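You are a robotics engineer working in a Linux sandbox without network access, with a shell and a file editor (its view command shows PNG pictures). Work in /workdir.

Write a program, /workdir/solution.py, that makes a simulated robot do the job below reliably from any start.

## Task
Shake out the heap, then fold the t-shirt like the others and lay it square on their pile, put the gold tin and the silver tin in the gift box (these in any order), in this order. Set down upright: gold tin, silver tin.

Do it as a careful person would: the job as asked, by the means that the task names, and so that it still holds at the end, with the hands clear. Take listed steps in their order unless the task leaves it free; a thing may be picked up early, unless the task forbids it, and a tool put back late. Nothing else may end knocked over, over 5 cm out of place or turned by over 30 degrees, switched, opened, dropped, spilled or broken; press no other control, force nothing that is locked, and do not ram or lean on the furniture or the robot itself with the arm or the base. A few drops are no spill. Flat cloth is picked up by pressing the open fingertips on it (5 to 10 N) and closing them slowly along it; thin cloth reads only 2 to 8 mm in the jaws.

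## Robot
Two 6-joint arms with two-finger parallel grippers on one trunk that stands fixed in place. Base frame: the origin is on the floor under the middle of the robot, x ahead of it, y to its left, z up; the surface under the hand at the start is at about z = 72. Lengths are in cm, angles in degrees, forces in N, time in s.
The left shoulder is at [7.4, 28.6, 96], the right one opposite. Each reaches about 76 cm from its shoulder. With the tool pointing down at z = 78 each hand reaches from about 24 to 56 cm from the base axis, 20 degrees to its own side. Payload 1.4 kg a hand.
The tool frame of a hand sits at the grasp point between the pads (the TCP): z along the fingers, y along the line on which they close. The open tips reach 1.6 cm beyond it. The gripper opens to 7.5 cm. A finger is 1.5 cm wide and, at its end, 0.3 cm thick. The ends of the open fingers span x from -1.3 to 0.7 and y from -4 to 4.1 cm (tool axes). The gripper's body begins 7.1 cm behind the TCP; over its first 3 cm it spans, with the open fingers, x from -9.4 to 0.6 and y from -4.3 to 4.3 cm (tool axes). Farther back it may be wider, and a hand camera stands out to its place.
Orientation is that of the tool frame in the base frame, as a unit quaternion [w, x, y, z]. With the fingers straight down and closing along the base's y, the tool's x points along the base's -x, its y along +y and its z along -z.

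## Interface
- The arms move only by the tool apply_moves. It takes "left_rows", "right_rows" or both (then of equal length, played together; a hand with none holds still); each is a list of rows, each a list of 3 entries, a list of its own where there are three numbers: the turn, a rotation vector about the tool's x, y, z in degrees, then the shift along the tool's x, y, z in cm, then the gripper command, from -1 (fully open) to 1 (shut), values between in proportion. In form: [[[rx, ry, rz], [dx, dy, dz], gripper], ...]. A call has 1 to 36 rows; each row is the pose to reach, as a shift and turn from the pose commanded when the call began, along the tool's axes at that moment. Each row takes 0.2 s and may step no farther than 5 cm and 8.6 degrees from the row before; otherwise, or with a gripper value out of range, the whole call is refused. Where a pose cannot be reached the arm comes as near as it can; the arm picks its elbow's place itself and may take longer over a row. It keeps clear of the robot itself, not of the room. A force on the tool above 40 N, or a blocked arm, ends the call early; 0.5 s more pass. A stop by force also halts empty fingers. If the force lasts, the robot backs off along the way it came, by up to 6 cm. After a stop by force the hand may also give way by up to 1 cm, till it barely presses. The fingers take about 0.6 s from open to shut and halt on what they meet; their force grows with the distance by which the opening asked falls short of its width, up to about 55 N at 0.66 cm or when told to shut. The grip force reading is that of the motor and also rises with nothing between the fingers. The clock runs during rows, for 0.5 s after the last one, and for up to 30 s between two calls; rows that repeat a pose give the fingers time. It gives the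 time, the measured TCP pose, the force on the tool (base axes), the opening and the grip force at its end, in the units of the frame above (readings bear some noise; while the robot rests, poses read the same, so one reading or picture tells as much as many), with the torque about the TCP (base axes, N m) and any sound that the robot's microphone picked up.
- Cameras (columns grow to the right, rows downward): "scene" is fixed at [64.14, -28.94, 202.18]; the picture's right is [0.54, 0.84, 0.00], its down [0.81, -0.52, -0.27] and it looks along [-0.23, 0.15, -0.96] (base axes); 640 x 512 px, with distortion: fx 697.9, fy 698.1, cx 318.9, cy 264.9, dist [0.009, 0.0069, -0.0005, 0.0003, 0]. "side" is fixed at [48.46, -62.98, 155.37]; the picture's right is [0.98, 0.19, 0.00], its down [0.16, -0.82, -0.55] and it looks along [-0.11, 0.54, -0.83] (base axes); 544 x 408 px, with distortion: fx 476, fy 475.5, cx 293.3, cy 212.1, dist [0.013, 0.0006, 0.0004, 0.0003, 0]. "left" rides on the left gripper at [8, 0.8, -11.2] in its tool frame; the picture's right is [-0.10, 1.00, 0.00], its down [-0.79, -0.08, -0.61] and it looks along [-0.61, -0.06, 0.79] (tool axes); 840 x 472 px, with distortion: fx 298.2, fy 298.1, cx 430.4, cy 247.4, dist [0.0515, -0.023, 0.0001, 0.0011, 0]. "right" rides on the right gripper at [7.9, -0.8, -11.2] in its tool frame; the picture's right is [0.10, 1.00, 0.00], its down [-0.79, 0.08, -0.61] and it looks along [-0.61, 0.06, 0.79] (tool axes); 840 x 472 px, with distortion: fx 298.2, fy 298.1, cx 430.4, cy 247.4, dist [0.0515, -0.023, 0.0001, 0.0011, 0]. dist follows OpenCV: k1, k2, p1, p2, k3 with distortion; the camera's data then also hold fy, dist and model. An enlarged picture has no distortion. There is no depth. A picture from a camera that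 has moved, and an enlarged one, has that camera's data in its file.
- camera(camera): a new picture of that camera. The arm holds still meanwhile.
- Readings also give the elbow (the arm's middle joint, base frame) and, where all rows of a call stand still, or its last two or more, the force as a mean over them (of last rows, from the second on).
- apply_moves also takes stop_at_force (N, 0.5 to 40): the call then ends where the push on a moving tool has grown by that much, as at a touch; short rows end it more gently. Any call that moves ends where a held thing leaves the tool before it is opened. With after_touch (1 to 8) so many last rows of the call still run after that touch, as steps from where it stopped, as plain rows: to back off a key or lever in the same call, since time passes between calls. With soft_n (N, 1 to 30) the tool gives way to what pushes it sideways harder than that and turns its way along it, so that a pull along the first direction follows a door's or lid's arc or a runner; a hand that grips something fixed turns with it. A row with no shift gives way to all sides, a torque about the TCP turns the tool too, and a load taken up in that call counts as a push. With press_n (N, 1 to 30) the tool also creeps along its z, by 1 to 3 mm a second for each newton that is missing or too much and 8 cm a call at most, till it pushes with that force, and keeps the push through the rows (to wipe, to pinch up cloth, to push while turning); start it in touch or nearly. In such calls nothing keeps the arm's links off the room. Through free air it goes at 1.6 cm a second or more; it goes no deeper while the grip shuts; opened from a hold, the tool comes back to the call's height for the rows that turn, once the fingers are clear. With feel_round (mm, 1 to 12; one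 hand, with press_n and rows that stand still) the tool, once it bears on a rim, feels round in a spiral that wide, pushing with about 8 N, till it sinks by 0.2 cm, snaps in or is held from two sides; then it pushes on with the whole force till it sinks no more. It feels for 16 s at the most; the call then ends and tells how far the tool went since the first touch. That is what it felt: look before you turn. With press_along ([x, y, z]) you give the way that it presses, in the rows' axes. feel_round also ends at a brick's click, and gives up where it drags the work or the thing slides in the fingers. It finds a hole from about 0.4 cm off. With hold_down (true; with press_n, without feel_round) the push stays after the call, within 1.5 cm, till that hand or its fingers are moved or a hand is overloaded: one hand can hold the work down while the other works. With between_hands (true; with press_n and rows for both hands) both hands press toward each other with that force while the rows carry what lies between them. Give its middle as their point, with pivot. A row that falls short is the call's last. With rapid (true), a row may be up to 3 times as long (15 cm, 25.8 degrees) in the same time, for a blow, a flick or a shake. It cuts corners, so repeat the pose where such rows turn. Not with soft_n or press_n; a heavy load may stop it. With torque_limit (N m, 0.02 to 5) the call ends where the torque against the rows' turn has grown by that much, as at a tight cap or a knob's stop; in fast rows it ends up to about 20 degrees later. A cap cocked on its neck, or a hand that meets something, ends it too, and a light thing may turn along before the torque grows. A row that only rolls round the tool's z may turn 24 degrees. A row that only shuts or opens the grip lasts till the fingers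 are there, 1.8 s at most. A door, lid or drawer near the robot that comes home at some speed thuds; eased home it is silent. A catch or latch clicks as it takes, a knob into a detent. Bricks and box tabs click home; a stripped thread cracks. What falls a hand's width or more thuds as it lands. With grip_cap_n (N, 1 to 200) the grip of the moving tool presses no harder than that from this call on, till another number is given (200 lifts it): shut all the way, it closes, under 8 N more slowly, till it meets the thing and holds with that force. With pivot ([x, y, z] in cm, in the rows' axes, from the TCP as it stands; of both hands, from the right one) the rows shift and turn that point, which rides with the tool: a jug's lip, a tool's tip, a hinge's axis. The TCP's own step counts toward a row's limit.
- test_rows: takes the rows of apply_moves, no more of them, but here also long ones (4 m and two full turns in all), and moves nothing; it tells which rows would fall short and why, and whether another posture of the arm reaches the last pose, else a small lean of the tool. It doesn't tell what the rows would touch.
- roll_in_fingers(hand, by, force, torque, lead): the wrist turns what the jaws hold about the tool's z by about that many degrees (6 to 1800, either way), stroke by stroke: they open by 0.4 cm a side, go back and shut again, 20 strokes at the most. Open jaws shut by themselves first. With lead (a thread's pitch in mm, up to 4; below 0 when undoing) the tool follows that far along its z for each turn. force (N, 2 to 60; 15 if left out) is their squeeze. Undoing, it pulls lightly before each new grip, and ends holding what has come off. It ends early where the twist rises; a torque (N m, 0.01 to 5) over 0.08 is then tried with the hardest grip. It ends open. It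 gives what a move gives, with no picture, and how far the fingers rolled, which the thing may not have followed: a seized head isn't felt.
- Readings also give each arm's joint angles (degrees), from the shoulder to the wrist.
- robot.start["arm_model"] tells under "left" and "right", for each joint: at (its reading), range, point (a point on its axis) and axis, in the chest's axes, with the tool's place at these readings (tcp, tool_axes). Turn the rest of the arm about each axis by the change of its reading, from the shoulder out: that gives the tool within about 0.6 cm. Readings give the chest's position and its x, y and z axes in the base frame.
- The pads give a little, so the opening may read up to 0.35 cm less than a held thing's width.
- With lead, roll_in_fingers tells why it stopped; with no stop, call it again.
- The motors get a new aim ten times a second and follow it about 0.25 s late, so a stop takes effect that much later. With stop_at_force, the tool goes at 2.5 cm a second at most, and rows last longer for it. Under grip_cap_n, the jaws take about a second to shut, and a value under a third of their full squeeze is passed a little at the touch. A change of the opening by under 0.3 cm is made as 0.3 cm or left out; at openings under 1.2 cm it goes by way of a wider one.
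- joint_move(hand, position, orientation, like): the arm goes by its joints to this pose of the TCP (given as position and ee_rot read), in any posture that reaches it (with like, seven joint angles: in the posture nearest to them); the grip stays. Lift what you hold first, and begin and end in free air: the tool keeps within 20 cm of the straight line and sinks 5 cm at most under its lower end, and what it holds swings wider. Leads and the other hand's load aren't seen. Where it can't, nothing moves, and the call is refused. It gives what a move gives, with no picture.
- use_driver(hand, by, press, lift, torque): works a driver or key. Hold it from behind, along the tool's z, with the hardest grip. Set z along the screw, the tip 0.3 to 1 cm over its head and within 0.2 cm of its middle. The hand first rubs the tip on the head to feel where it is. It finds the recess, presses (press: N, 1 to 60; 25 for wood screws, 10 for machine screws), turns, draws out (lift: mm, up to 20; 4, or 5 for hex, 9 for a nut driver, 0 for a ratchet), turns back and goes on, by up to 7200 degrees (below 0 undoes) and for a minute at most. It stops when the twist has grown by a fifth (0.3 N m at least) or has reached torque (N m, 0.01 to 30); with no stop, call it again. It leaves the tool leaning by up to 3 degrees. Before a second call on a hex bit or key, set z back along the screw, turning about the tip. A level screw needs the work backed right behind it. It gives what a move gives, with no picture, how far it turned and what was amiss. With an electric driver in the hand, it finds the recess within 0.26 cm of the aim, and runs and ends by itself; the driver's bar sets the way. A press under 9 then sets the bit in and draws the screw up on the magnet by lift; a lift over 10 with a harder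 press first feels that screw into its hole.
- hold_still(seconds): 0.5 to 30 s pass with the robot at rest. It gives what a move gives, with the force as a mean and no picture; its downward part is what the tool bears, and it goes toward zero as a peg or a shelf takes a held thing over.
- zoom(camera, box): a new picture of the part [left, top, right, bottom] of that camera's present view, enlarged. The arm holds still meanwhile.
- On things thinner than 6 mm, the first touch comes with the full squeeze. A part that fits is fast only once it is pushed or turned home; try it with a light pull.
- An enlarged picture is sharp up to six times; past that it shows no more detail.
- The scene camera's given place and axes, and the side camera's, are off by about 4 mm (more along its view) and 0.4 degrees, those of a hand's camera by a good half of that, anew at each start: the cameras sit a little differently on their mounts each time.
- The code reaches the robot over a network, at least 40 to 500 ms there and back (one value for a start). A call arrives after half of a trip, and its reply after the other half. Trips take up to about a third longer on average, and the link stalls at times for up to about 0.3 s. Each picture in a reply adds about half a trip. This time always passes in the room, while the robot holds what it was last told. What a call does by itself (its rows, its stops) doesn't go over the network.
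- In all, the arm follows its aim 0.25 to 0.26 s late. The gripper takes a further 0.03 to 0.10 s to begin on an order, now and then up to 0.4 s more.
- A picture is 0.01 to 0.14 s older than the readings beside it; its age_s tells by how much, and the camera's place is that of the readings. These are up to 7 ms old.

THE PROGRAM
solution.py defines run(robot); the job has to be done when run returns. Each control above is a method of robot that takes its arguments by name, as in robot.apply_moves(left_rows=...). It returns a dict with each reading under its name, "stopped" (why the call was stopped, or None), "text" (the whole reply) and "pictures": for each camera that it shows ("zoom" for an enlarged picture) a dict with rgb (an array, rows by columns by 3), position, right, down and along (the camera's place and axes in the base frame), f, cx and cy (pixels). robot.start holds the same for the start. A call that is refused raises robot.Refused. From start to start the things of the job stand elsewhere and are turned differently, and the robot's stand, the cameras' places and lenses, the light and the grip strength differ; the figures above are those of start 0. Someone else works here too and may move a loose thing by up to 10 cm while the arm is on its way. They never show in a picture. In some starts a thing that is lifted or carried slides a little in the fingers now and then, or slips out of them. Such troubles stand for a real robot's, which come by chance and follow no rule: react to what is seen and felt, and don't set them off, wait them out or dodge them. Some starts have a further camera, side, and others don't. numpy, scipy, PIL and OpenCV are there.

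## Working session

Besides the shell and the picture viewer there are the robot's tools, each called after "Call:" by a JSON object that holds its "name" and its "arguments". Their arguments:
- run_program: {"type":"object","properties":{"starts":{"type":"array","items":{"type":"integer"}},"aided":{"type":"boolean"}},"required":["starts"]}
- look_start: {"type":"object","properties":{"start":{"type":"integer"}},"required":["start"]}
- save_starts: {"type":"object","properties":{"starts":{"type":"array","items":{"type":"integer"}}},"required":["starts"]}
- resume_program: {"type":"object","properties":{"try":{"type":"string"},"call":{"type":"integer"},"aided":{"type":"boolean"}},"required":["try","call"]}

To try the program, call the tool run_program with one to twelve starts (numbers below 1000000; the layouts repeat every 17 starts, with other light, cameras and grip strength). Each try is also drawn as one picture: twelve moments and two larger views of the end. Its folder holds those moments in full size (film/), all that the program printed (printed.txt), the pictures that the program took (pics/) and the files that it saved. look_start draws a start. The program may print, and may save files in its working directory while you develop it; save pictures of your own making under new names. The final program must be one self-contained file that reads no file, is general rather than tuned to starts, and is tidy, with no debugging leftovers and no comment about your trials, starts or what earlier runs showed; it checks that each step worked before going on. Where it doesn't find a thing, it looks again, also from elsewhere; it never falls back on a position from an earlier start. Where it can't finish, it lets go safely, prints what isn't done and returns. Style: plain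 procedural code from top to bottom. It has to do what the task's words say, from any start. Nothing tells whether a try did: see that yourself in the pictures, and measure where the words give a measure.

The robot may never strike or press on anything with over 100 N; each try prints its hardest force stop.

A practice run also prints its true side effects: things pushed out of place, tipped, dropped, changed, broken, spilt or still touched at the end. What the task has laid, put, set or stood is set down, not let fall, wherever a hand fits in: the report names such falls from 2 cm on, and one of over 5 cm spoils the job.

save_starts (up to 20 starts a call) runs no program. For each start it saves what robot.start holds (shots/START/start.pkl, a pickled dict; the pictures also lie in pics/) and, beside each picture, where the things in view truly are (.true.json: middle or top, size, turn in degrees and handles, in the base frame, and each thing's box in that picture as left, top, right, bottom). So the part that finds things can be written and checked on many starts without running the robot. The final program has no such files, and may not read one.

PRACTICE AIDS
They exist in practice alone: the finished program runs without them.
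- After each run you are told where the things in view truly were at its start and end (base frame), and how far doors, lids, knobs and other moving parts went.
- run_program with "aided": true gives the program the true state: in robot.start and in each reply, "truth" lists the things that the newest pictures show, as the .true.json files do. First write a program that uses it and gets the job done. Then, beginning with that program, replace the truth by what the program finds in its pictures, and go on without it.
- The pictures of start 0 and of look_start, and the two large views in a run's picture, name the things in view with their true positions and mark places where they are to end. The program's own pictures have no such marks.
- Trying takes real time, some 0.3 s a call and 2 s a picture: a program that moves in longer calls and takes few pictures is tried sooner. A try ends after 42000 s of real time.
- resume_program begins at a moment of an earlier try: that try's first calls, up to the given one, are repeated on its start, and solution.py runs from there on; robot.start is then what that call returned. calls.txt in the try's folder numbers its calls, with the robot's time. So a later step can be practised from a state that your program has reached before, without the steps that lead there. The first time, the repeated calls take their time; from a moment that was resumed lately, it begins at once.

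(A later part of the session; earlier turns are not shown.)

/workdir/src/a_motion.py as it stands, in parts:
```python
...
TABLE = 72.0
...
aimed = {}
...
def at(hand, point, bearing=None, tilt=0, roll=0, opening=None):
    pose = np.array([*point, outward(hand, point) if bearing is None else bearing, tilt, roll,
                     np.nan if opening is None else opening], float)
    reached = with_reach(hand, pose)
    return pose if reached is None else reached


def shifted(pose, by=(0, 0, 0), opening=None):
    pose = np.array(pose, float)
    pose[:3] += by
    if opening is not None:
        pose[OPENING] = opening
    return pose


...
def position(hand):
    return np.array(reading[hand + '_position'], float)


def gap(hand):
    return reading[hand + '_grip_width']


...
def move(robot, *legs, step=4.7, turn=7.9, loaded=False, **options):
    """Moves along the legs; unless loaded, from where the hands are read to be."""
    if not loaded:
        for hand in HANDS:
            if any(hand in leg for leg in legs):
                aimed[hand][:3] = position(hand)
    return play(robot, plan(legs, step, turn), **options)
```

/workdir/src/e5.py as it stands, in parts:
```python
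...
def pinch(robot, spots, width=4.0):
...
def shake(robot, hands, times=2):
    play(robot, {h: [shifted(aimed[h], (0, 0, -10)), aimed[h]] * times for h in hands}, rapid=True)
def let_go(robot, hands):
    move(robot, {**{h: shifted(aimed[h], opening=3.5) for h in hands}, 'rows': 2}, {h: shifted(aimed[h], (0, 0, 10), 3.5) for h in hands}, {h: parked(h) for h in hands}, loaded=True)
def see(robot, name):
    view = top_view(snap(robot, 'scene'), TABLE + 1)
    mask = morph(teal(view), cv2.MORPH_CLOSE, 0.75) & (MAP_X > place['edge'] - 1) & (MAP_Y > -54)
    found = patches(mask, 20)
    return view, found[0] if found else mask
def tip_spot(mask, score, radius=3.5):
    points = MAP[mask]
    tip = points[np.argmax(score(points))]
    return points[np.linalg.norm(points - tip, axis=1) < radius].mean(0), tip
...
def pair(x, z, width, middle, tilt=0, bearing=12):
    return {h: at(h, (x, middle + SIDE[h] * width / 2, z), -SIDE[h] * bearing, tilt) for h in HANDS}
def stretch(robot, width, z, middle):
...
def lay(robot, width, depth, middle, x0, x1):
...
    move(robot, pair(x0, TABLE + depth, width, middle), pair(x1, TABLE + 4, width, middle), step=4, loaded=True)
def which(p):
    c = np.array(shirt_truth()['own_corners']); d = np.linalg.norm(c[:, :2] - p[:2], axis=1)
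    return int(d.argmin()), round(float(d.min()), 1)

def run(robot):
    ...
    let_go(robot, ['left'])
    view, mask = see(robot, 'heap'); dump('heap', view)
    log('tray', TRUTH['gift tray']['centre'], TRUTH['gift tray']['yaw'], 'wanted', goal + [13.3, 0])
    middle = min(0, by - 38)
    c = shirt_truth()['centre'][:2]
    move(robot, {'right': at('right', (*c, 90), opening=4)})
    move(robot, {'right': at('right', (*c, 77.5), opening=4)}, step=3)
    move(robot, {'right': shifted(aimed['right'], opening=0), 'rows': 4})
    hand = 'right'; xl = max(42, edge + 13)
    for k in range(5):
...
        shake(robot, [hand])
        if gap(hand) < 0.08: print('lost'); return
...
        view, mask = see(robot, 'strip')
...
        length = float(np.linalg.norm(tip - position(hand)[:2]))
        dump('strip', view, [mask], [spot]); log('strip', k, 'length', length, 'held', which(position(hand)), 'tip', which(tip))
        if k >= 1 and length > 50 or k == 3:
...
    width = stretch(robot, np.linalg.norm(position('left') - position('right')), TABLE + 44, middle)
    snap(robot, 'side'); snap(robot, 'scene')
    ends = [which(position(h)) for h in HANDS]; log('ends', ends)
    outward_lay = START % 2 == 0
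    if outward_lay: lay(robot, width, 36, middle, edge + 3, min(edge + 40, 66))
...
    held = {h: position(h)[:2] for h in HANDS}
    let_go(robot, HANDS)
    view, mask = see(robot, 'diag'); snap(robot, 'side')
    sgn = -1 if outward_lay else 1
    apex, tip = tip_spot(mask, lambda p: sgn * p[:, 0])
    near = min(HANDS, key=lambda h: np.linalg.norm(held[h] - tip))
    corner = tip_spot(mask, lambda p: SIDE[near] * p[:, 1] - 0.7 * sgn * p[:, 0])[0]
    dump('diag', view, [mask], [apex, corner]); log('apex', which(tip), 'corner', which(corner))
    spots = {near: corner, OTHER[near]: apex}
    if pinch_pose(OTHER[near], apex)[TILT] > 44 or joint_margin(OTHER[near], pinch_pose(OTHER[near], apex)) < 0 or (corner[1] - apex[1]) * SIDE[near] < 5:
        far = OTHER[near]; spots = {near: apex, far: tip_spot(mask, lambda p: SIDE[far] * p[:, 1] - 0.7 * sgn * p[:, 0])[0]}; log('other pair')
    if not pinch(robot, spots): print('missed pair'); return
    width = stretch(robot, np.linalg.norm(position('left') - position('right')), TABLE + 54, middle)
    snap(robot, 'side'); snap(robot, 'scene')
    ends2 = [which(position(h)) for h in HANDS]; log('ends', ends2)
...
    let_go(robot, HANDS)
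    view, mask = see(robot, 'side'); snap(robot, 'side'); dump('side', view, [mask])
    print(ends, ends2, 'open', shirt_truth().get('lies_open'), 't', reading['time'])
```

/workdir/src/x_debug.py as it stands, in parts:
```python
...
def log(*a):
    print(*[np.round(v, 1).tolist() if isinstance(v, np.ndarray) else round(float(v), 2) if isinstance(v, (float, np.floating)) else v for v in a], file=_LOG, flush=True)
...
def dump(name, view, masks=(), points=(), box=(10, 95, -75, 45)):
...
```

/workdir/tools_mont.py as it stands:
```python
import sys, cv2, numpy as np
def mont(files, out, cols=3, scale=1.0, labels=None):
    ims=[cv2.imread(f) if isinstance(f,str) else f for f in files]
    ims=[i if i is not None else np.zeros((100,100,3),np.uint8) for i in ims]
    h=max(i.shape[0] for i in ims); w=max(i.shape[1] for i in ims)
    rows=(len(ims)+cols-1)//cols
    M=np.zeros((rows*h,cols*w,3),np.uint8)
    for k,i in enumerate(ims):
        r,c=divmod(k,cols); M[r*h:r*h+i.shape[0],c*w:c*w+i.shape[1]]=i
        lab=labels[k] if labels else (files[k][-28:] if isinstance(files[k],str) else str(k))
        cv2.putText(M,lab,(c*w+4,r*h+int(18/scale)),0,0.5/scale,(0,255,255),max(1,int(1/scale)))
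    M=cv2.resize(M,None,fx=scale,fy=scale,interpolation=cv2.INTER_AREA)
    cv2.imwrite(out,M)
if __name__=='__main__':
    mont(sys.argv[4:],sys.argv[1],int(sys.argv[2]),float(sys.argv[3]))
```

```bash
cd /workdir && python3 - <<'E'
s=open('src/e5.py').read()
a=s.index("    hand = 'right'; xl"); b=s.index("    width = stretch(robot, np.linalg.norm(position('left') - position('right')), TABLE + 44")
s=s[:a]+'''    hand = 'right'; xl = max(42, edge + 13)
    for k in range(5):
        y0, y1 = min(middle + 24, 12), middle - 33
        move(robot, {hand: shifted(aimed[hand], (0, 0, 10))}, {hand: at(hand, (xl, min(y0, aimed[hand][Y] * .5 + y0 * .5), 131))})
        shake(robot, [hand])
        if gap(hand) < 0.08: print('lost'); return
        move(robot, {hand: at(hand, (xl, y0, 126))}, {hand: at(hand, (xl, y1, TABLE + 5))})
        view, mask = see(robot, 'strip')
        spot, tip = tip_spot(mask, lambda p: p[:, 1])
        length = float(np.linalg.norm(tip - position(hand)[:2]))
        dump('strip', view, [mask], [spot]); log('strip', k, 'length', length, 'held', which(position(hand)), 'tip', which(tip))
        if k >= 1 and length > 50 or k == 3:
            if pinch(robot, {'left': spot}): break
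            log('missed'); let_go(robot, ['left']); continue
        move(robot, {hand: shifted(aimed[hand], opening=4), 'rows': 2}, {hand: shifted(aimed[hand], (0, 0, 9), 4)})
        if not pinch(robot, {hand: spot}): log('missed')
'''+s[b:]
s=s.replace("lay(robot, width, 45, middle, 68, edge + 1)","lay(robot, width, 44, middle, 6 + math.sqrt(69 ** 2 - (30 - middle - width / 2) ** 2), edge + 1)")
s=s.replace("else: lay(robot, width, 36, middle, 64, edge + 3)","else: lay(robot, width, 36, middle, 66, edge + 3)")
s=s.replace("move(robot, pair(x0, TABLE + depth + 4, width, middle), loaded=True)","move(robot, pair(x0, TABLE + depth + 2, width, middle), loaded=True)")
open('src/e5.py','w').write(s)
E
cat src/a_motion.py src/b_vision.py src/x_debug.py src/e5.py > solution.py; for s in 3 11 4 9 5; do python3 dry.py $s; done
```

```text
[(1, 34.0), (1, 20.9)] [(1, 33.5), (1, 21.4)] open 0.17 t 145.0
time 145.8
call 42 unreachable left 13 [56.0, -26.0, 86.0] [63.0, -44.0, 83.0]
call 43 unreachable left 3 [63.0, -44.0, 80.0] [63.0, -44.0, 74.0]
call 44 unreachable left 12 [63.0, -44.0, 74.0] [63.0, -44.0, 74.0]
call 45 unreachable left 13 [63.0, -44.0, 77.0] [54.0, -28.0, 98.0]
call 56 unreachable left 10 [49.0, -33.0, 85.0] [54.0, -47.0, 82.0]
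call 57 unreachable left 3 [54.0, -47.0, 80.0] [54.0, -47.0, 74.0]
call 58 unreachable left 12 [54.0, -47.0, 74.0] [54.0, -47.0, 74.0]
call 59 unreachable left 10 [54.0, -47.0, 77.0] [49.0, -32.0, 102.0]
[(1, 37.6), (1, 20.4)] [(1, 34.1), (1, 23.6)] open 0.17 t 156.00000000000003
time 156.80000000000004
call 42 unreachable left 10 [45.0, -33.0, 84.0] [47.0, -39.0, 83.0]
call 43 unreachable left 3 [47.0, -39.0, 80.0] [47.0, -39.0, 74.0]
call 44 unreachable left 12 [47.0, -39.0, 74.0] [47.0, -39.0, 74.0]
call 45 unreachable left 12 [47.0, -39.0, 77.0] [46.0, -35.0, 86.0]
call 56 unreachable left 11 [50.0, -31.0, 85.0] [53.0, -40.0, 83.0]
call 57 unreachable left 3 [53.0, -40.0, 80.0] [53.0, -40.0, 74.0]
call 58 unreachable left 12 [53.0, -40.0, 74.0] [53.0, -40.0, 74.0]
call 59 unreachable left 12 [53.0, -40.0, 77.0] [50.0, -31.0, 94.0]
[(3, 30.1), (3, 16.7)] [(3, 31.9), (3, 14.9)] open 0.17 t 155.40000000000003
time 156.20000000000005
[(1, 33.2), (1, 21.8)] [(1, 33.0), (1, 21.7)] open 0.17 t 144.20000000000002
time 145.00000000000003
[(1, 34.4), (1, 19.0)] [(1, 32.3), (1, 20.8)] open 0.17 t 144.0
time 144.8
```

Call:
{"name": "run_program", "arguments": {"starts": [1,3,6,8,9,10,11,12,14,15], "aided": true}}

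```text
start 1: the program ran to its end; ended at 100 s after 49 calls; force stops 0; side effects: none; picture: runs/008_start1/film.png
truly, at the start (base frame, cm): teal promo t-shirt middle [45.2, -38.9, 75.5], its own corners (two of the hem, then the upper outer ends) [[39.1, -41.4, 72.1], [44.2, -36.6, 72.1], [56.0, -39.9, 72.1], [47.5, -42.8, 72.1]], the middle of its top edge [46.7, -41.1, 79.6], 17% lying open; gold tin middle [34.0, 5.5, 75.3], turned -102.0 degrees; gift box top [46.5, -1.0, 72.8], turned -102.0 degrees; silver tin middle [32.5, -1.8, 75.3], turned -102.0 degrees; gift tray middle [40.6, 0.3, 72.5], turned -102.0 degrees; gift box middle [46.5, -1.0, 74.9], turned -102.0 degrees; barcode reader clear key middle [31.6, 28.8, 76.3], slid to -0.0 (shut 0.0, open 0.2); barcode reader middle [34.0, 29.0, 74.2], turned -30.0 degrees; barcode reader power key middle [33.0, 31.2, 76.3], slid to -0.0 (shut 0.0, open 0.2)
truly, at the end (base frame, cm): teal promo t-shirt middle [31.8, -2.5, 73.3], its own corners (two of the hem, then the upper outer ends) [[22.3, -25.9, 62.4], [44.7, -12.1, 72.7], [35.5, 19.7, 72.5], [48.5, -12.3, 73.2]], the middle of its top edge [38.6, 11.5, 73.1], 42% lying open; gold tin middle [47.7, 11.6, 74.0], turned 145.0 degrees; gift box top [51.4, -1.8, 72.8], turned -115.0 degrees; silver tin middle [32.9, 1.1, 74.9], turned -85.0 degrees; gift tray middle [45.3, 0.1, 72.5], turned -110.0 degrees; gift box middle [51.4, -1.8, 74.9], turned -115.0 degrees; barcode reader clear key middle [31.6, 28.8, 76.3], slid to -0.0 (shut 0.0, open 0.2); barcode reader middle [34.0, 29.0, 74.2], turned -30.0 degrees; barcode reader power key middle [33.0, 31.2, 76.3], slid to -0.0 (shut 0.0, open 0.2); strawberry wafer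 pack middle [52.0, 43.5, 73.1], turned -86.0 degrees; folded teal t-shirt middle [45.2, -72.7, 77.8], turned -89.0 degrees; folded teal t-shirt middle [45.9, -72.1, 75.7], turned -88.0 degrees; folded teal t-shirt middle [45.0, -72.9, 73.6], turned -91.0 degrees; t-shirt board middle [45.2, -72.8, 72.3], turned -89.0 degrees
truly, parts that move: barcode reader clear key slides from 0 (shut) to 2 (open) mm: -0 at the start, -0 to -0 on the way, -0 at the end; barcode reader power key slides from 0 (shut) to 2 (open) mm: -0 at the start, -0 to -0 on the way, -0 at the end; cardboard liner flap turns from 0 (shut) to 93 (open) degrees: 93 at the start, 93 to 93 on the way, 93 at the end
missed pair

start 3: the program ran to its end; ended at 136 s after 63 calls; force stops 0; side effects: none; picture: runs/008_start3/film.png
truly, at the start (base frame, cm): teal promo t-shirt middle [45.2, -33.9, 75.5], its own corners (two of the hem, then the upper outer ends) [[39.1, -36.4, 72.1], [44.2, -31.6, 72.1], [56.0, -34.9, 72.1], [47.5, -37.8, 72.1]], the middle of its top edge [46.7, -36.1, 79.6], 17% lying open; gold tin middle [33.2, 9.6, 75.3], turned -88.0 degrees; gift box top [46.8, 6.4, 72.8], turned -88.0 degrees; silver tin middle [33.4, 2.2, 75.3], turned -88.0 degrees; gift tray middle [40.8, 6.2, 72.5], turned -88.0 degrees; gift box middle [46.8, 6.4, 74.9], turned -88.0 degrees; barcode reader clear key middle [31.6, 33.8, 76.3], slid to -0.0 (shut 0.0, open 0.2); barcode reader middle [34.0, 34.0, 74.2], turned -30.0 degrees; barcode reader power key middle [33.0, 36.2, 76.3], slid to -0.0 (shut 0.0, open 0.2)
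truly, at the end (base frame, cm): teal promo t-shirt middle [30.3, 1.7, 73.2], its own corners (two of the hem, then the upper outer ends) [[27.3, -29.7, 73.2], [45.9, -9.0, 72.2], [26.7, 21.6, 72.4], [41.0, 2.9, 72.1]], the middle of its top edge [23.5, 20.3, 75.3], 41% lying open; gold tin middle [51.9, 33.0, 75.3], turned -93.0 degrees; gift box top [65.3, 28.7, 72.8], turned -93.0 degrees; silver tin middle [51.6, 25.6, 75.3], turned -93.0 degrees; barcode reader clear key middle [31.6, 33.8, 76.3], slid to -0.0 (shut 0.0, open 0.2); barcode reader middle [34.0, 34.0, 74.2], turned -30.0 degrees; gift tray middle [59.3, 29.0, 72.5], turned -93.0 degrees; barcode reader power key middle [33.0, 36.2, 76.3], slid to -0.0 (shut 0.0, open 0.2); gift box middle [65.3, 28.7, 74.9], turned -93.0 degrees; folded teal t-shirt middle [41.5, -69.0, 77.8], turned -98.0 degrees; folded teal t-shirt middle [42.0, -69.1, 75.7], turned -97.0 degrees; folded teal t-shirt middle [41.4, -69.8, 73.6], turned -100.0 degrees; t-shirt board middle [41.5, -69.1, 72.3], turned -98.0 degrees
truly, parts that move: barcode reader clear key slides from 0 (shut) to 2 (open) mm: -0 at the start, -0 to -0 on the way, -0 at the end; barcode reader power key slides from 0 (shut) to 2 (open) mm: -0 at the start, -0 to -0 on the way, -0 at the end
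missed pair

start 6: the program ran to its end; ended at 129 s after 73 calls; force stops 0; side effects: gift tray was pushed out of place; picture: runs/008_start6/film.png
truly, at the start (base frame, cm): teal promo t-shirt middle [52.7, -37.9, 75.6], its own corners (two of the hem, then the upper outer ends) [[53.1, -30.6, 72.3], [54.8, -39.1, 74.0], [42.6, -39.5, 72.1], [60.4, -32.5, 72.1]], the middle of its top edge [47.9, -47.2, 72.3], 16% lying open; gold tin middle [36.8, 6.5, 75.3], turned -94.0 degrees; gift box top [50.0, 1.8, 72.8], turned -94.0 degrees; silver tin middle [36.3, -0.9, 75.3], turned -94.0 degrees; gift tray middle [44.1, 2.3, 72.5], turned -94.0 degrees; gift box middle [50.0, 1.8, 74.9], turned -94.0 degrees; barcode reader clear key middle [36.6, 28.8, 76.3], slid to -0.0 (shut 0.0, open 0.2); barcode reader middle [39.0, 29.0, 74.2], turned -30.0 degrees; barcode reader power key middle [38.0, 31.2, 76.3], slid to -0.0 (shut 0.0, open 0.2)
truly, at the end (base frame, cm): teal promo t-shirt middle [43.3, -6.7, 73.0], its own corners (two of the hem, then the upper outer ends) [[63.0, -4.2, 73.2], [61.1, -24.0, 72.2], [27.0, -24.9, 66.3], [45.7, 13.3, 72.1]], the middle of its top edge [25.9, 3.3, 68.5], 68% lying open; gold tin middle [49.1, 9.2, 75.3], turned -71.0 degrees; gift box top [59.3, 3.1, 72.8], turned -96.0 degrees; silver tin middle [50.1, 3.3, 74.4], turned -100.0 degrees; barcode reader power key middle [38.0, 31.2, 76.3], slid to -0.0 (shut 0.0, open 0.2); barcode reader clear key middle [36.6, 28.8, 76.3], slid to -0.0 (shut 0.0, open 0.2); barcode reader middle [39.0, 29.0, 74.2], turned -30.0 degrees; strawberry wafer pack middle [57.0, 43.5, 73.1], turned -86.0 degrees; folded teal t-shirt middle [49.8, -68.2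, 77.8], turned -80.0 degrees; folded teal t-shirt middle [50.4, -67.1, 75.7], turned -79.0 degrees; folded teal t-shirt middle [50.0, -67.8, 73.6], turned -82.0 degrees; t-shirt board middle [49.8, -68.3, 72.3], turned -80.0 degrees
truly, parts that move: barcode reader clear key slides from 0 (shut) to 2 (open) mm: -0 at the start, -0 to -0 on the way, -0 at the end; barcode reader power key slides from 0 (shut) to 2 (open) mm: -0 at the start, -0 to -0 on the way, -0 at the end
[(0, 3.4), (2, 0.2)] [(3, 5.8), (2, 1.5)] open 0.68 t 129.2

start 8: the program ran to its end; ended at 178 s after 81 calls; force stops 0; side effects: gift tray was pushed out of place; promo tee is still touched; picture: runs/008_start8/film.png
truly, at the start (base frame, cm): teal promo t-shirt middle [52.7, -47.9, 75.6], its own corners (two of the hem, then the upper outer ends) [[53.1, -40.6, 72.3], [54.8, -49.1, 74.0], [42.6, -49.5, 72.1], [60.4, -42.5, 72.1]], the middle of its top edge [47.9, -57.2, 72.3], 16% lying open; gold tin middle [37.7, -3.2, 75.3], turned -84.0 degrees; gift box top [51.5, -5.5, 72.8], turned -84.0 degrees; silver tin middle [38.5, -10.6, 75.3], turned -84.0 degrees; barcode reader power key middle [38.0, 21.2, 76.3], slid to -0.0 (shut 0.0, open 0.2); barcode reader clear key middle [36.6, 18.8, 76.3], slid to -0.0 (shut 0.0, open 0.2); barcode reader middle [39.0, 19.0, 74.2], turned -30.0 degrees; strawberry wafer pack middle [57.0, 33.5, 73.1], turned -86.0 degrees; gift tray middle [45.5, -6.1, 72.5], turned -84.0 degrees
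truly, at the end (base frame, cm): teal promo t-shirt middle [41.7, -12.5, 72.5], its own corners (two of the hem, then the upper outer ends) [[64.3, -30.2, 73.6], [54.7, -0.6, 72.3], [32.5, 0.6, 72.1], [27.0, -34.1, 69.5]], the middle of its top edge [27.3, -5.3, 70.8], 68% lying open; gold tin middle [58.0, 16.6, 75.3], turned -95.0 degrees; gift box top [72.2, 12.7, 72.8], turned -95.0 degrees; silver tin middle [57.5, 9.2, 75.3], turned -94.0 degrees; barcode reader clear key middle [36.6, 18.8, 76.3], slid to -0.0 (shut 0.0, open 0.2); barcode reader middle [39.0, 19.0, 74.2], turned -30.0 degrees; barcode reader power key middle [38.0, 21.2, 76.3], slid to -0.0 (shut 0.0, open 0.2); gift tray middle [65.2, 12.4, 72.5], turned -94.0 degrees; strawberry wafer pack middle [57.0, 33.5, 73.1], turned -86.0 degrees; gift box middle [72.2, 12.7, 74.9], turned -95.0 degrees
truly, parts that move: barcode reader power key slides from 0 (shut) to 2 (open) mm: -0 at the start, -0 to -0 on the way, -0 at the end; barcode reader clear key slides from 0 (shut) to 2 (open) mm: -0 at the start, -0 to -0 on the way, -0 at the end
[(2, 1.6), (1, 6.9)] [(2, 0.7), (3, 1.0)] open 0.68 t 177.5

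start 9: the program ran to its end; ended at 142 s after 65 calls; force stops 0; side effects: gift tray was pushed out of place; picture: runs/008_start9/film.png
truly, at the start (base frame, cm): teal promo t-shirt middle [40.2, -33.9, 75.5], its own corners (two of the hem, then the upper outer ends) [[34.1, -36.4, 72.1], [39.2, -31.6, 72.1], [51.0, -34.9, 72.1], [42.5, -37.8, 72.1]], the middle of its top edge [41.7, -36.1, 79.6], 17% lying open; gold tin middle [27.5, 11.6, 75.3], turned -81.0 degrees; gift box top [41.5, 10.0, 72.8], turned -81.0 degrees; silver tin middle [28.7, 4.3, 75.3], turned -81.0 degrees; barcode reader power key middle [28.0, 36.2, 76.3], slid to -0.0 (shut 0.0, open 0.2); barcode reader clear key middle [26.6, 33.8, 76.3], slid to -0.0 (shut 0.0, open 0.2); barcode reader middle [29.0, 34.0, 74.2], turned -30.0 degrees; strawberry wafer pack middle [47.0, 48.5, 73.1], turned -86.0 degrees; gift box middle [41.5, 10.0, 74.9], turned -81.0 degrees; gift tray middle [35.5, 9.1, 72.5], turned -81.0 degrees
truly, at the end (base frame, cm): teal promo t-shirt middle [29.6, -5.1, 72.6], its own corners (two of the hem, then the upper outer ends) [[37.0, -11.1, 72.6], [22.5, -32.3, 73.5], [48.8, -20.4, 73.0], [21.1, 23.8, 72.7]], the middle of its top edge [43.2, 6.9, 72.2], 64% lying open; gold tin middle [47.0, 32.8, 75.3], turned -92.0 degrees; gift box top [60.4, 28.6, 72.8], turned -92.0 degrees; silver tin middle [46.8, 25.4, 75.3], turned -92.0 degrees; gift tray middle [54.5, 28.8, 72.5], turned -92.0 degrees; barcode reader middle [29.0, 34.0, 74.2], turned -30.0 degrees; barcode reader clear key middle [26.6, 33.8, 76.3], slid to -0.0 (shut 0.0, open 0.2); gift box middle [60.4, 28.6, 74.9], turned -92.0 degrees; barcode reader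 power key middle [28.0, 36.2, 76.3], slid to -0.0 (shut 0.0, open 0.2); folded teal t-shirt middle [42.4, -69.0, 75.7], turned -110.0 degrees; folded teal t-shirt middle [41.8, -69.1, 77.8], turned -111.0 degrees; folded teal t-shirt middle [41.6, -69.2, 73.6], turned -113.0 degrees; t-shirt board middle [41.8, -69.2, 72.3], turned -111.0 degrees
truly, parts that move: barcode reader power key slides from 0 (shut) to 2 (open) mm: -0 at the start, -0 to -0 on the way, -0 at the end; barcode reader clear key slides from 0 (shut) to 2 (open) mm: -0 at the start, -0 to -0 on the way, -0 at the end; cardboard liner flap turns from 0 (shut) to 93 (open) degrees: 93 at the start, 93 to 93 on the way, 93 at the end
missed pair

start 10: the program ran to its end; ended at 183 s after 81 calls; force stops 0; side effects: none; picture: runs/008_start10/film.png
truly, at the start (base frame, cm): teal promo t-shirt middle [52.7, -37.9, 75.6], its own corners (two of the hem, then the upper outer ends) [[53.1, -30.6, 72.3], [54.8, -39.1, 74.0], [42.6, -39.5, 72.1], [60.4, -32.5, 72.1]], the middle of its top edge [47.9, -47.2, 72.3], 16% lying open; gold tin middle [37.2, 4.4, 75.3], turned -83.0 degrees; gift box top [51.1, 2.5, 72.8], turned -83.0 degrees; silver tin middle [38.1, -2.9, 75.3], turned -83.0 degrees; gift tray middle [45.1, 1.7, 72.5], turned -83.0 degrees; barcode reader clear key middle [36.6, 28.8, 76.3], slid to -0.0 (shut 0.0, open 0.2); gift box middle [51.1, 2.5, 74.9], turned -83.0 degrees; barcode reader power key middle [38.0, 31.2, 76.3], slid to -0.0 (shut 0.0, open 0.2); barcode reader middle [39.0, 29.0, 74.2], turned -30.0 degrees
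truly, at the end (base frame, cm): teal promo t-shirt middle [38.1, -6.1, 72.4], its own corners (two of the hem, then the upper outer ends) [[28.1, -34.5, 72.4], [38.3, -12.0, 72.4], [27.5, 22.3, 72.7], [58.9, -19.4, 72.6]], the middle of its top edge [50.6, 7.3, 72.2], 66% lying open; gold tin middle [57.6, 27.6, 75.3], turned -93.0 degrees; gift box top [71.1, 23.7, 72.8], turned -98.0 degrees; silver tin middle [57.3, 20.2, 75.3], turned -93.0 degrees; barcode reader power key middle [38.0, 31.2, 76.3], slid to -0.0 (shut 0.0, open 0.2); barcode reader clear key middle [36.6, 28.8, 76.3], slid to -0.0 (shut 0.0, open 0.2); barcode reader middle [39.0, 29.0, 74.2], turned -30.0 degrees; strawberry wafer pack middle [57.0, 43.5, 73.1], turned -86.0 degrees; folded teal t-shirt middle [50.6, -68.4, 77.8], turned -75.0 degrees; folded teal t-shirt middle [51.1, -67.3, 75.7], turned -74.0 degrees; folded teal t-shirt middle [50.8, -68.0, 73.6], turned -76.0 degrees; t-shirt board middle [50.6, -68.5, 72.3], turned -75.0 degrees
truly, parts that move: barcode reader clear key slides from 0 (shut) to 2 (open) mm: -0 at the start, -0 to -0 on the way, -0 at the end; barcode reader power key slides from 0 (shut) to 2 (open) mm: -0 at the start, -0 to -0 on the way, -0 at the end; cardboard liner flap turns from 0 (shut) to 93 (open) degrees: 93 at the start, 93 to 93 on the way, 93 at the end
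[(2, 4.5), (0, 3.8)] [(2, 1.9), (0, 2.2)] open 0.66 t 181.9

start 11: the program ran to its end; ended at 144 s after 73 calls; force stops 0; side effects: none; picture: runs/008_start11/film.png
truly, at the start (base frame, cm): teal promo t-shirt middle [56.3, -47.1, 75.6], its own corners (two of the hem, then the upper outer ends) [[55.9, -54.5, 72.3], [54.2, -45.9, 74.0], [66.4, -45.6, 72.1], [48.6, -52.5, 72.1]], the middle of its top edge [61.1, -37.8, 72.3], 17% lying open; gold tin middle [42.8, -5.8, 75.3], turned -90.0 degrees; gift box top [56.3, -9.4, 72.8], turned -90.0 degrees; silver tin middle [42.8, -13.2, 75.3], turned -90.0 degrees; barcode reader clear key middle [41.6, 18.8, 76.3], slid to -0.0 (shut 0.0, open 0.2); barcode reader power key middle [43.0, 21.2, 76.3], slid to -0.0 (shut 0.0, open 0.2); barcode reader middle [44.0, 19.0, 74.2], turned -30.0 degrees; gift tray middle [50.3, -9.5, 72.5], turned -90.0 degrees; gift box middle [56.3, -9.4, 74.9], turned -90.0 degrees
truly, at the end (base frame, cm): teal promo t-shirt middle [41.2, -20.2, 71.9], its own corners (two of the hem, then the upper outer ends) [[64.0, -37.2, 72.4], [62.5, -2.5, 73.2], [31.5, 5.8, 70.6], [32.5, -46.5, 69.7]], the middle of its top edge [40.8, -20.7, 72.7], 67% lying open; gold tin middle [63.8, 13.8, 75.3], turned -94.0 degrees; gift box top [74.9, 13.0, 72.8], turned -92.0 degrees; silver tin middle [61.4, 9.6, 75.3], turned -91.0 degrees; barcode reader power key middle [43.0, 21.2, 76.3], slid to -0.0 (shut 0.0, open 0.2); barcode reader clear key middle [41.6, 18.8, 76.3], slid to -0.0 (shut 0.0, open 0.2); barcode reader middle [44.0, 19.0, 74.2], turned -30.0 degrees; strawberry wafer pack middle [62.0, 33.5, 73.1], turned -86.0 degrees
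truly, parts that move: barcode reader clear key slides from 0 (shut) to 2 (open) mm: -0 at the start, -0 to -0 on the way, -0 at the end; barcode reader power key slides from 0 (shut) to 2 (open) mm: -0 at the start, -0 to -0 on the way, -0 at the end
[(2, 2.1), (0, 2.2)] [(2, 0.7), (3, 1.3)] open 0.67 t 143.7

start 12: the program ran to its end; ended at 143 s after 65 calls; force stops 0; side effects: none; picture: runs/008_start12/film.png
truly, at the start (base frame, cm): teal promo t-shirt middle [43.8, -41.1, 75.5], its own corners (two of the hem, then the upper outer ends) [[49.9, -38.7, 72.1], [44.8, -43.4, 72.1], [33.0, -40.1, 72.1], [41.4, -37.2, 72.1]], the middle of its top edge [42.3, -39.0, 79.7], 17% lying open; gold tin middle [30.7, 0.1, 75.3], turned -111.0 degrees; gift box top [42.0, -8.2, 72.8], turned -111.0 degrees; silver tin middle [28.0, -6.8, 75.3], turned -111.0 degrees; barcode reader clear key middle [26.6, 23.8, 76.3], slid to -0.0 (shut 0.0, open 0.2); gift tray middle [36.4, -6.1, 72.5], turned -111.0 degrees; barcode reader power key middle [28.0, 26.2, 76.3], slid to -0.0 (shut 0.0, open 0.2); barcode reader middle [29.0, 24.0, 74.2], turned -30.0 degrees; gift box middle [42.0, -8.2, 74.9], turned -111.0 degrees
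truly, at the end (base frame, cm): teal promo t-shirt middle [61.5, -21.5, 73.7], its own corners (two of the hem, then the upper outer ends) [[54.9, -18.0, 72.2], [52.1, 7.9, 72.3], [60.5, -21.6, 72.1], [70.2, -42.6, 73.5]], the middle of its top edge [61.7, -36.7, 73.4], 30% lying open; gold tin middle [46.8, 22.9, 75.3], turned -93.0 degrees; gift box top [60.1, 18.5, 72.8], turned -93.0 degrees; silver tin middle [46.4, 15.5, 75.3], turned -93.0 degrees; gift tray middle [54.1, 18.8, 72.5], turned -93.0 degrees; gift box middle [60.1, 18.5, 74.9], turned -93.0 degrees; barcode reader middle [29.0, 24.0, 74.2], turned -30.0 degrees; barcode reader clear key middle [26.6, 23.8, 76.3], slid to -0.0 (shut 0.0, open 0.2); barcode reader power key middle [28.0, 26.2, 76.3], slid to -0.0 (shut 0.0, open 0.2); strawberry wafer pack middle [47.0, 38.5, 73.1], turned -86.0 degrees
truly, parts that move: barcode reader clear key slides from 0 (shut) to 2 (open) mm: -0 at the start, -0 to -0 on the way, -0 at the end; barcode reader power key slides from 0 (shut) to 2 (open) mm: -0 at the start, -0 to -0 on the way, -0 at the end; cardboard liner flap turns from 0 (shut) to 93 (open) degrees: 93 at the start, 93 to 93 on the way, 93 at the end
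missed pair

start 14: the program ran to its end; ended at 150 s after 64 calls; force stops 0; side effects: promo tee is still touched; picture: runs/008_start14/film.png
truly, at the start (base frame, cm): teal promo t-shirt middle [48.8, -36.1, 75.5], its own corners (two of the hem, then the upper outer ends) [[54.9, -33.7, 72.1], [49.8, -38.4, 72.1], [38.0, -35.1, 72.1], [46.4, -32.2, 72.1]], the middle of its top edge [47.3, -34.0, 79.7], 17% lying open; gold tin middle [34.7, 2.9, 75.3], turned -76.0 degrees; gift box top [48.7, 2.6, 72.8], turned -76.0 degrees; silver tin middle [36.5, -4.3, 75.3], turned -76.0 degrees; barcode reader clear key middle [31.6, 28.8, 76.3], slid to -0.0 (shut 0.0, open 0.2); barcode reader power key middle [33.0, 31.2, 76.3], slid to -0.0 (shut 0.0, open 0.2); barcode reader middle [34.0, 29.0, 74.2], turned -30.0 degrees; gift tray middle [42.9, 1.1, 72.5], turned -76.0 degrees; gift box middle [48.7, 2.6, 74.9], turned -76.0 degrees; strawberry wafer pack middle [52.0, 43.5, 73.1], turned -86.0 degrees
truly, at the end (base frame, cm): teal promo t-shirt middle [57.3, -13.5, 72.6], its own corners (two of the hem, then the upper outer ends) [[63.0, -39.8, 72.2], [44.6, -11.1, 72.1], [63.0, 14.7, 72.1], [43.4, -31.3, 72.8]], the middle of its top edge [43.6, -5.9, 72.2], 60% lying open; gold tin middle [52.1, 28.2, 75.3], turned -92.0 degrees; gift box top [65.9, 24.7, 72.8], turned -94.0 degrees; silver tin middle [51.9, 20.8, 75.3], turned -92.0 degrees
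truly, parts that move: barcode reader clear key slides from 0 (shut) to 2 (open) mm: -0 at the start, -0 to -0 on the way, -0 at the end; barcode reader power key slides from 0 (shut) to 2 (open) mm: -0 at the start, -0 to -0 on the way, -0 at the end
missed pair

start 15: the program ran to its end; ended at 139 s after 62 calls; force stops 0; side effects: gift tray was pushed out of place; picture: runs/008_start15/film.png
truly, at the start (base frame, cm): teal promo t-shirt middle [52.7, -37.9, 75.6], its own corners (two of the hem, then the upper outer ends) [[53.1, -30.6, 72.3], [54.8, -39.1, 74.0], [42.6, -39.5, 72.1], [60.4, -32.5, 72.1]], the middle of its top edge [47.9, -47.2, 72.3], 16% lying open; gold tin middle [36.6, 6.2, 75.3], turned -90.0 degrees; gift box top [50.1, 2.5, 72.8], turned -90.0 degrees; silver tin middle [36.6, -1.2, 75.3], turned -90.0 degrees; gift tray middle [44.1, 2.5, 72.5], turned -90.0 degrees; gift box middle [50.1, 2.5, 74.9], turned -90.0 degrees; barcode reader clear key middle [36.6, 28.8, 76.3], slid to -0.0 (shut 0.0, open 0.2); barcode reader middle [39.0, 29.0, 74.2], turned -30.0 degrees; barcode reader power key middle [38.0, 31.2, 76.3], slid to -0.0 (shut 0.0, open 0.2)
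truly, at the end (base frame, cm): teal promo t-shirt middle [34.1, -8.0, 73.0], its own corners (two of the hem, then the upper outer ends) [[32.2, -35.2, 73.0], [49.1, -15.1, 73.0], [31.3, 17.3, 72.1], [44.5, -6.6, 73.3]], the middle of its top edge [36.2, 7.8, 72.2], 39% lying open; gold tin middle [56.9, 27.2, 75.3], turned -90.0 degrees; silver tin middle [56.9, 19.8, 75.3], turned -90.0 degrees; gift tray middle [64.4, 23.5, 72.5], turned -90.0 degrees; barcode reader middle [39.0, 29.0, 74.2], turned -30.0 degrees; folded teal t-shirt middle [48.6, -73.4, 75.7], turned -90.0 degrees; barcode reader clear key middle [36.6, 28.8, 76.3], slid to -0.0 (shut 0.0, open 0.2); folded teal t-shirt middle [48.2, -73.9, 77.8], turned -92.0 degrees; folded teal t-shirt middle [48.0, -74.2, 73.6], turned -93.0 degrees; t-shirt board middle [48.1, -73.9, 72.3], turned -92.0 degrees
truly, parts that move: barcode reader clear key slides from 0 (shut) to 2 (open) mm: -0 at the start, -0 to -0 on the way, -0 at the end; barcode reader power key slides from 0 (shut) to 2 (open) mm: -0 at the start, -0 to -0 on the way, -0 at the end
missed pair
```

```bash
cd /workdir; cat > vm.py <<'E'
import sys,glob,numpy as np,cv2
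from tools_mont import mont
run=sys.argv[1]; pat=sys.argv[2]; cols=int(sys.argv[3]); sc=float(sys.argv[4]); starts=sys.argv[5:]
ds=sorted(glob.glob(f'runs/{run}_start*'),key=lambda d:int(d.split('start')[-1].split('_')[0]))
if starts: ds=[d for d in ds if d.split('start')[-1] in starts]
fs=[];lab=[]
for d in ds:
    f=sorted(x for p in pat.split(',') for x in glob.glob(d+'/'+p))
    fs+=f; lab+=[d.split('start')[-1]+' '+x.split('/')[-1][:-4] for x in f]
mont(fs,'tmp/m.png',cols,sc,lab); print(len(fs))
E
grep -h -E "^(strip|ends|stretched|apex|missed|other)" runs/008_start{3,8,10,11,14}/log.txt | head -60; python3 vm.py 008 'v_*diag.png,v_*side.png' 4 0.8
```

```text
strip 0 length 31.41 held (2, 10.9) tip (0, 1.5)
strip 1 length 45.18 held (0, 2.3) tip (2, 5.9)
strip 2 length 48.19 held (2, 2.8) tip (0, 0.8)
strip 3 length 48.44 held (0, 1.1) tip (2, 4.9)
stretched 50.34 10.2
ends [(2, 2.3), (0, 1.1)]
apex (1, 1.0) corner (0, 4.1)
strip 0 length 28.85 held (1, 9.3) tip (3, 2.8)
strip 1 length 48.99 held (3, 1.8) tip (2, 1.1)
strip 2 length 45.04 held (2, 2.0) tip (0, 5.7)
strip 3 length 41.16 held (0, 8.9) tip (2, 6.3)
stretched 47.18 7.8
ends [(2, 1.6), (1, 6.9)]
apex (3, 1.6) corner (0, 4.7)
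other pair
stretched 39.12 11.0
ends [(2, 0.7), (3, 1.0)]
strip 0 length 28.48 held (2, 9.8) tip (3, 0.2)
strip 1 length 47.39 held (3, 1.2) tip (2, 1.4)
strip 2 length 48.01 held (2, 1.4) tip (0, 0.4)
strip 3 length 46.76 held (0, 3.2) tip (3, 12.0)
stretched 49.76 9.0
ends [(2, 4.5), (0, 3.8)]
apex (2, 4.7) corner (2, 14.6)
other pair
stretched 55.2 7.5
ends [(2, 1.9), (0, 2.2)]
strip 0 length 25.35 held (1, 7.4) tip (2, 1.0)
strip 1 length 45.4 held (2, 1.7) tip (0, 1.4)
strip 2 length 50.16 held (0, 1.7) tip (2, 1.6)
stretched 55.28 9.0
ends [(2, 2.1), (0, 2.2)]
apex (3, 1.1) corner (0, 2.1)
other pair
stretched 53.36 8.8
ends [(2, 0.7), (3, 1.3)]
strip 0 length 27.34 held (2, 12.1) tip (0, 1.1)
strip 1 length 48.4 held (0, 1.1) tip (2, 0.6)
strip 2 length 46.3 held (2, 1.9) tip (3, 6.1)
strip 3 length 44.0 held (0, 6.0) tip (2, 3.1)
stretched 49.0 9.6
ends [(2, 1.9), (0, 3.2)]
apex (3, 10.7) corner (0, 8.0)
14
```

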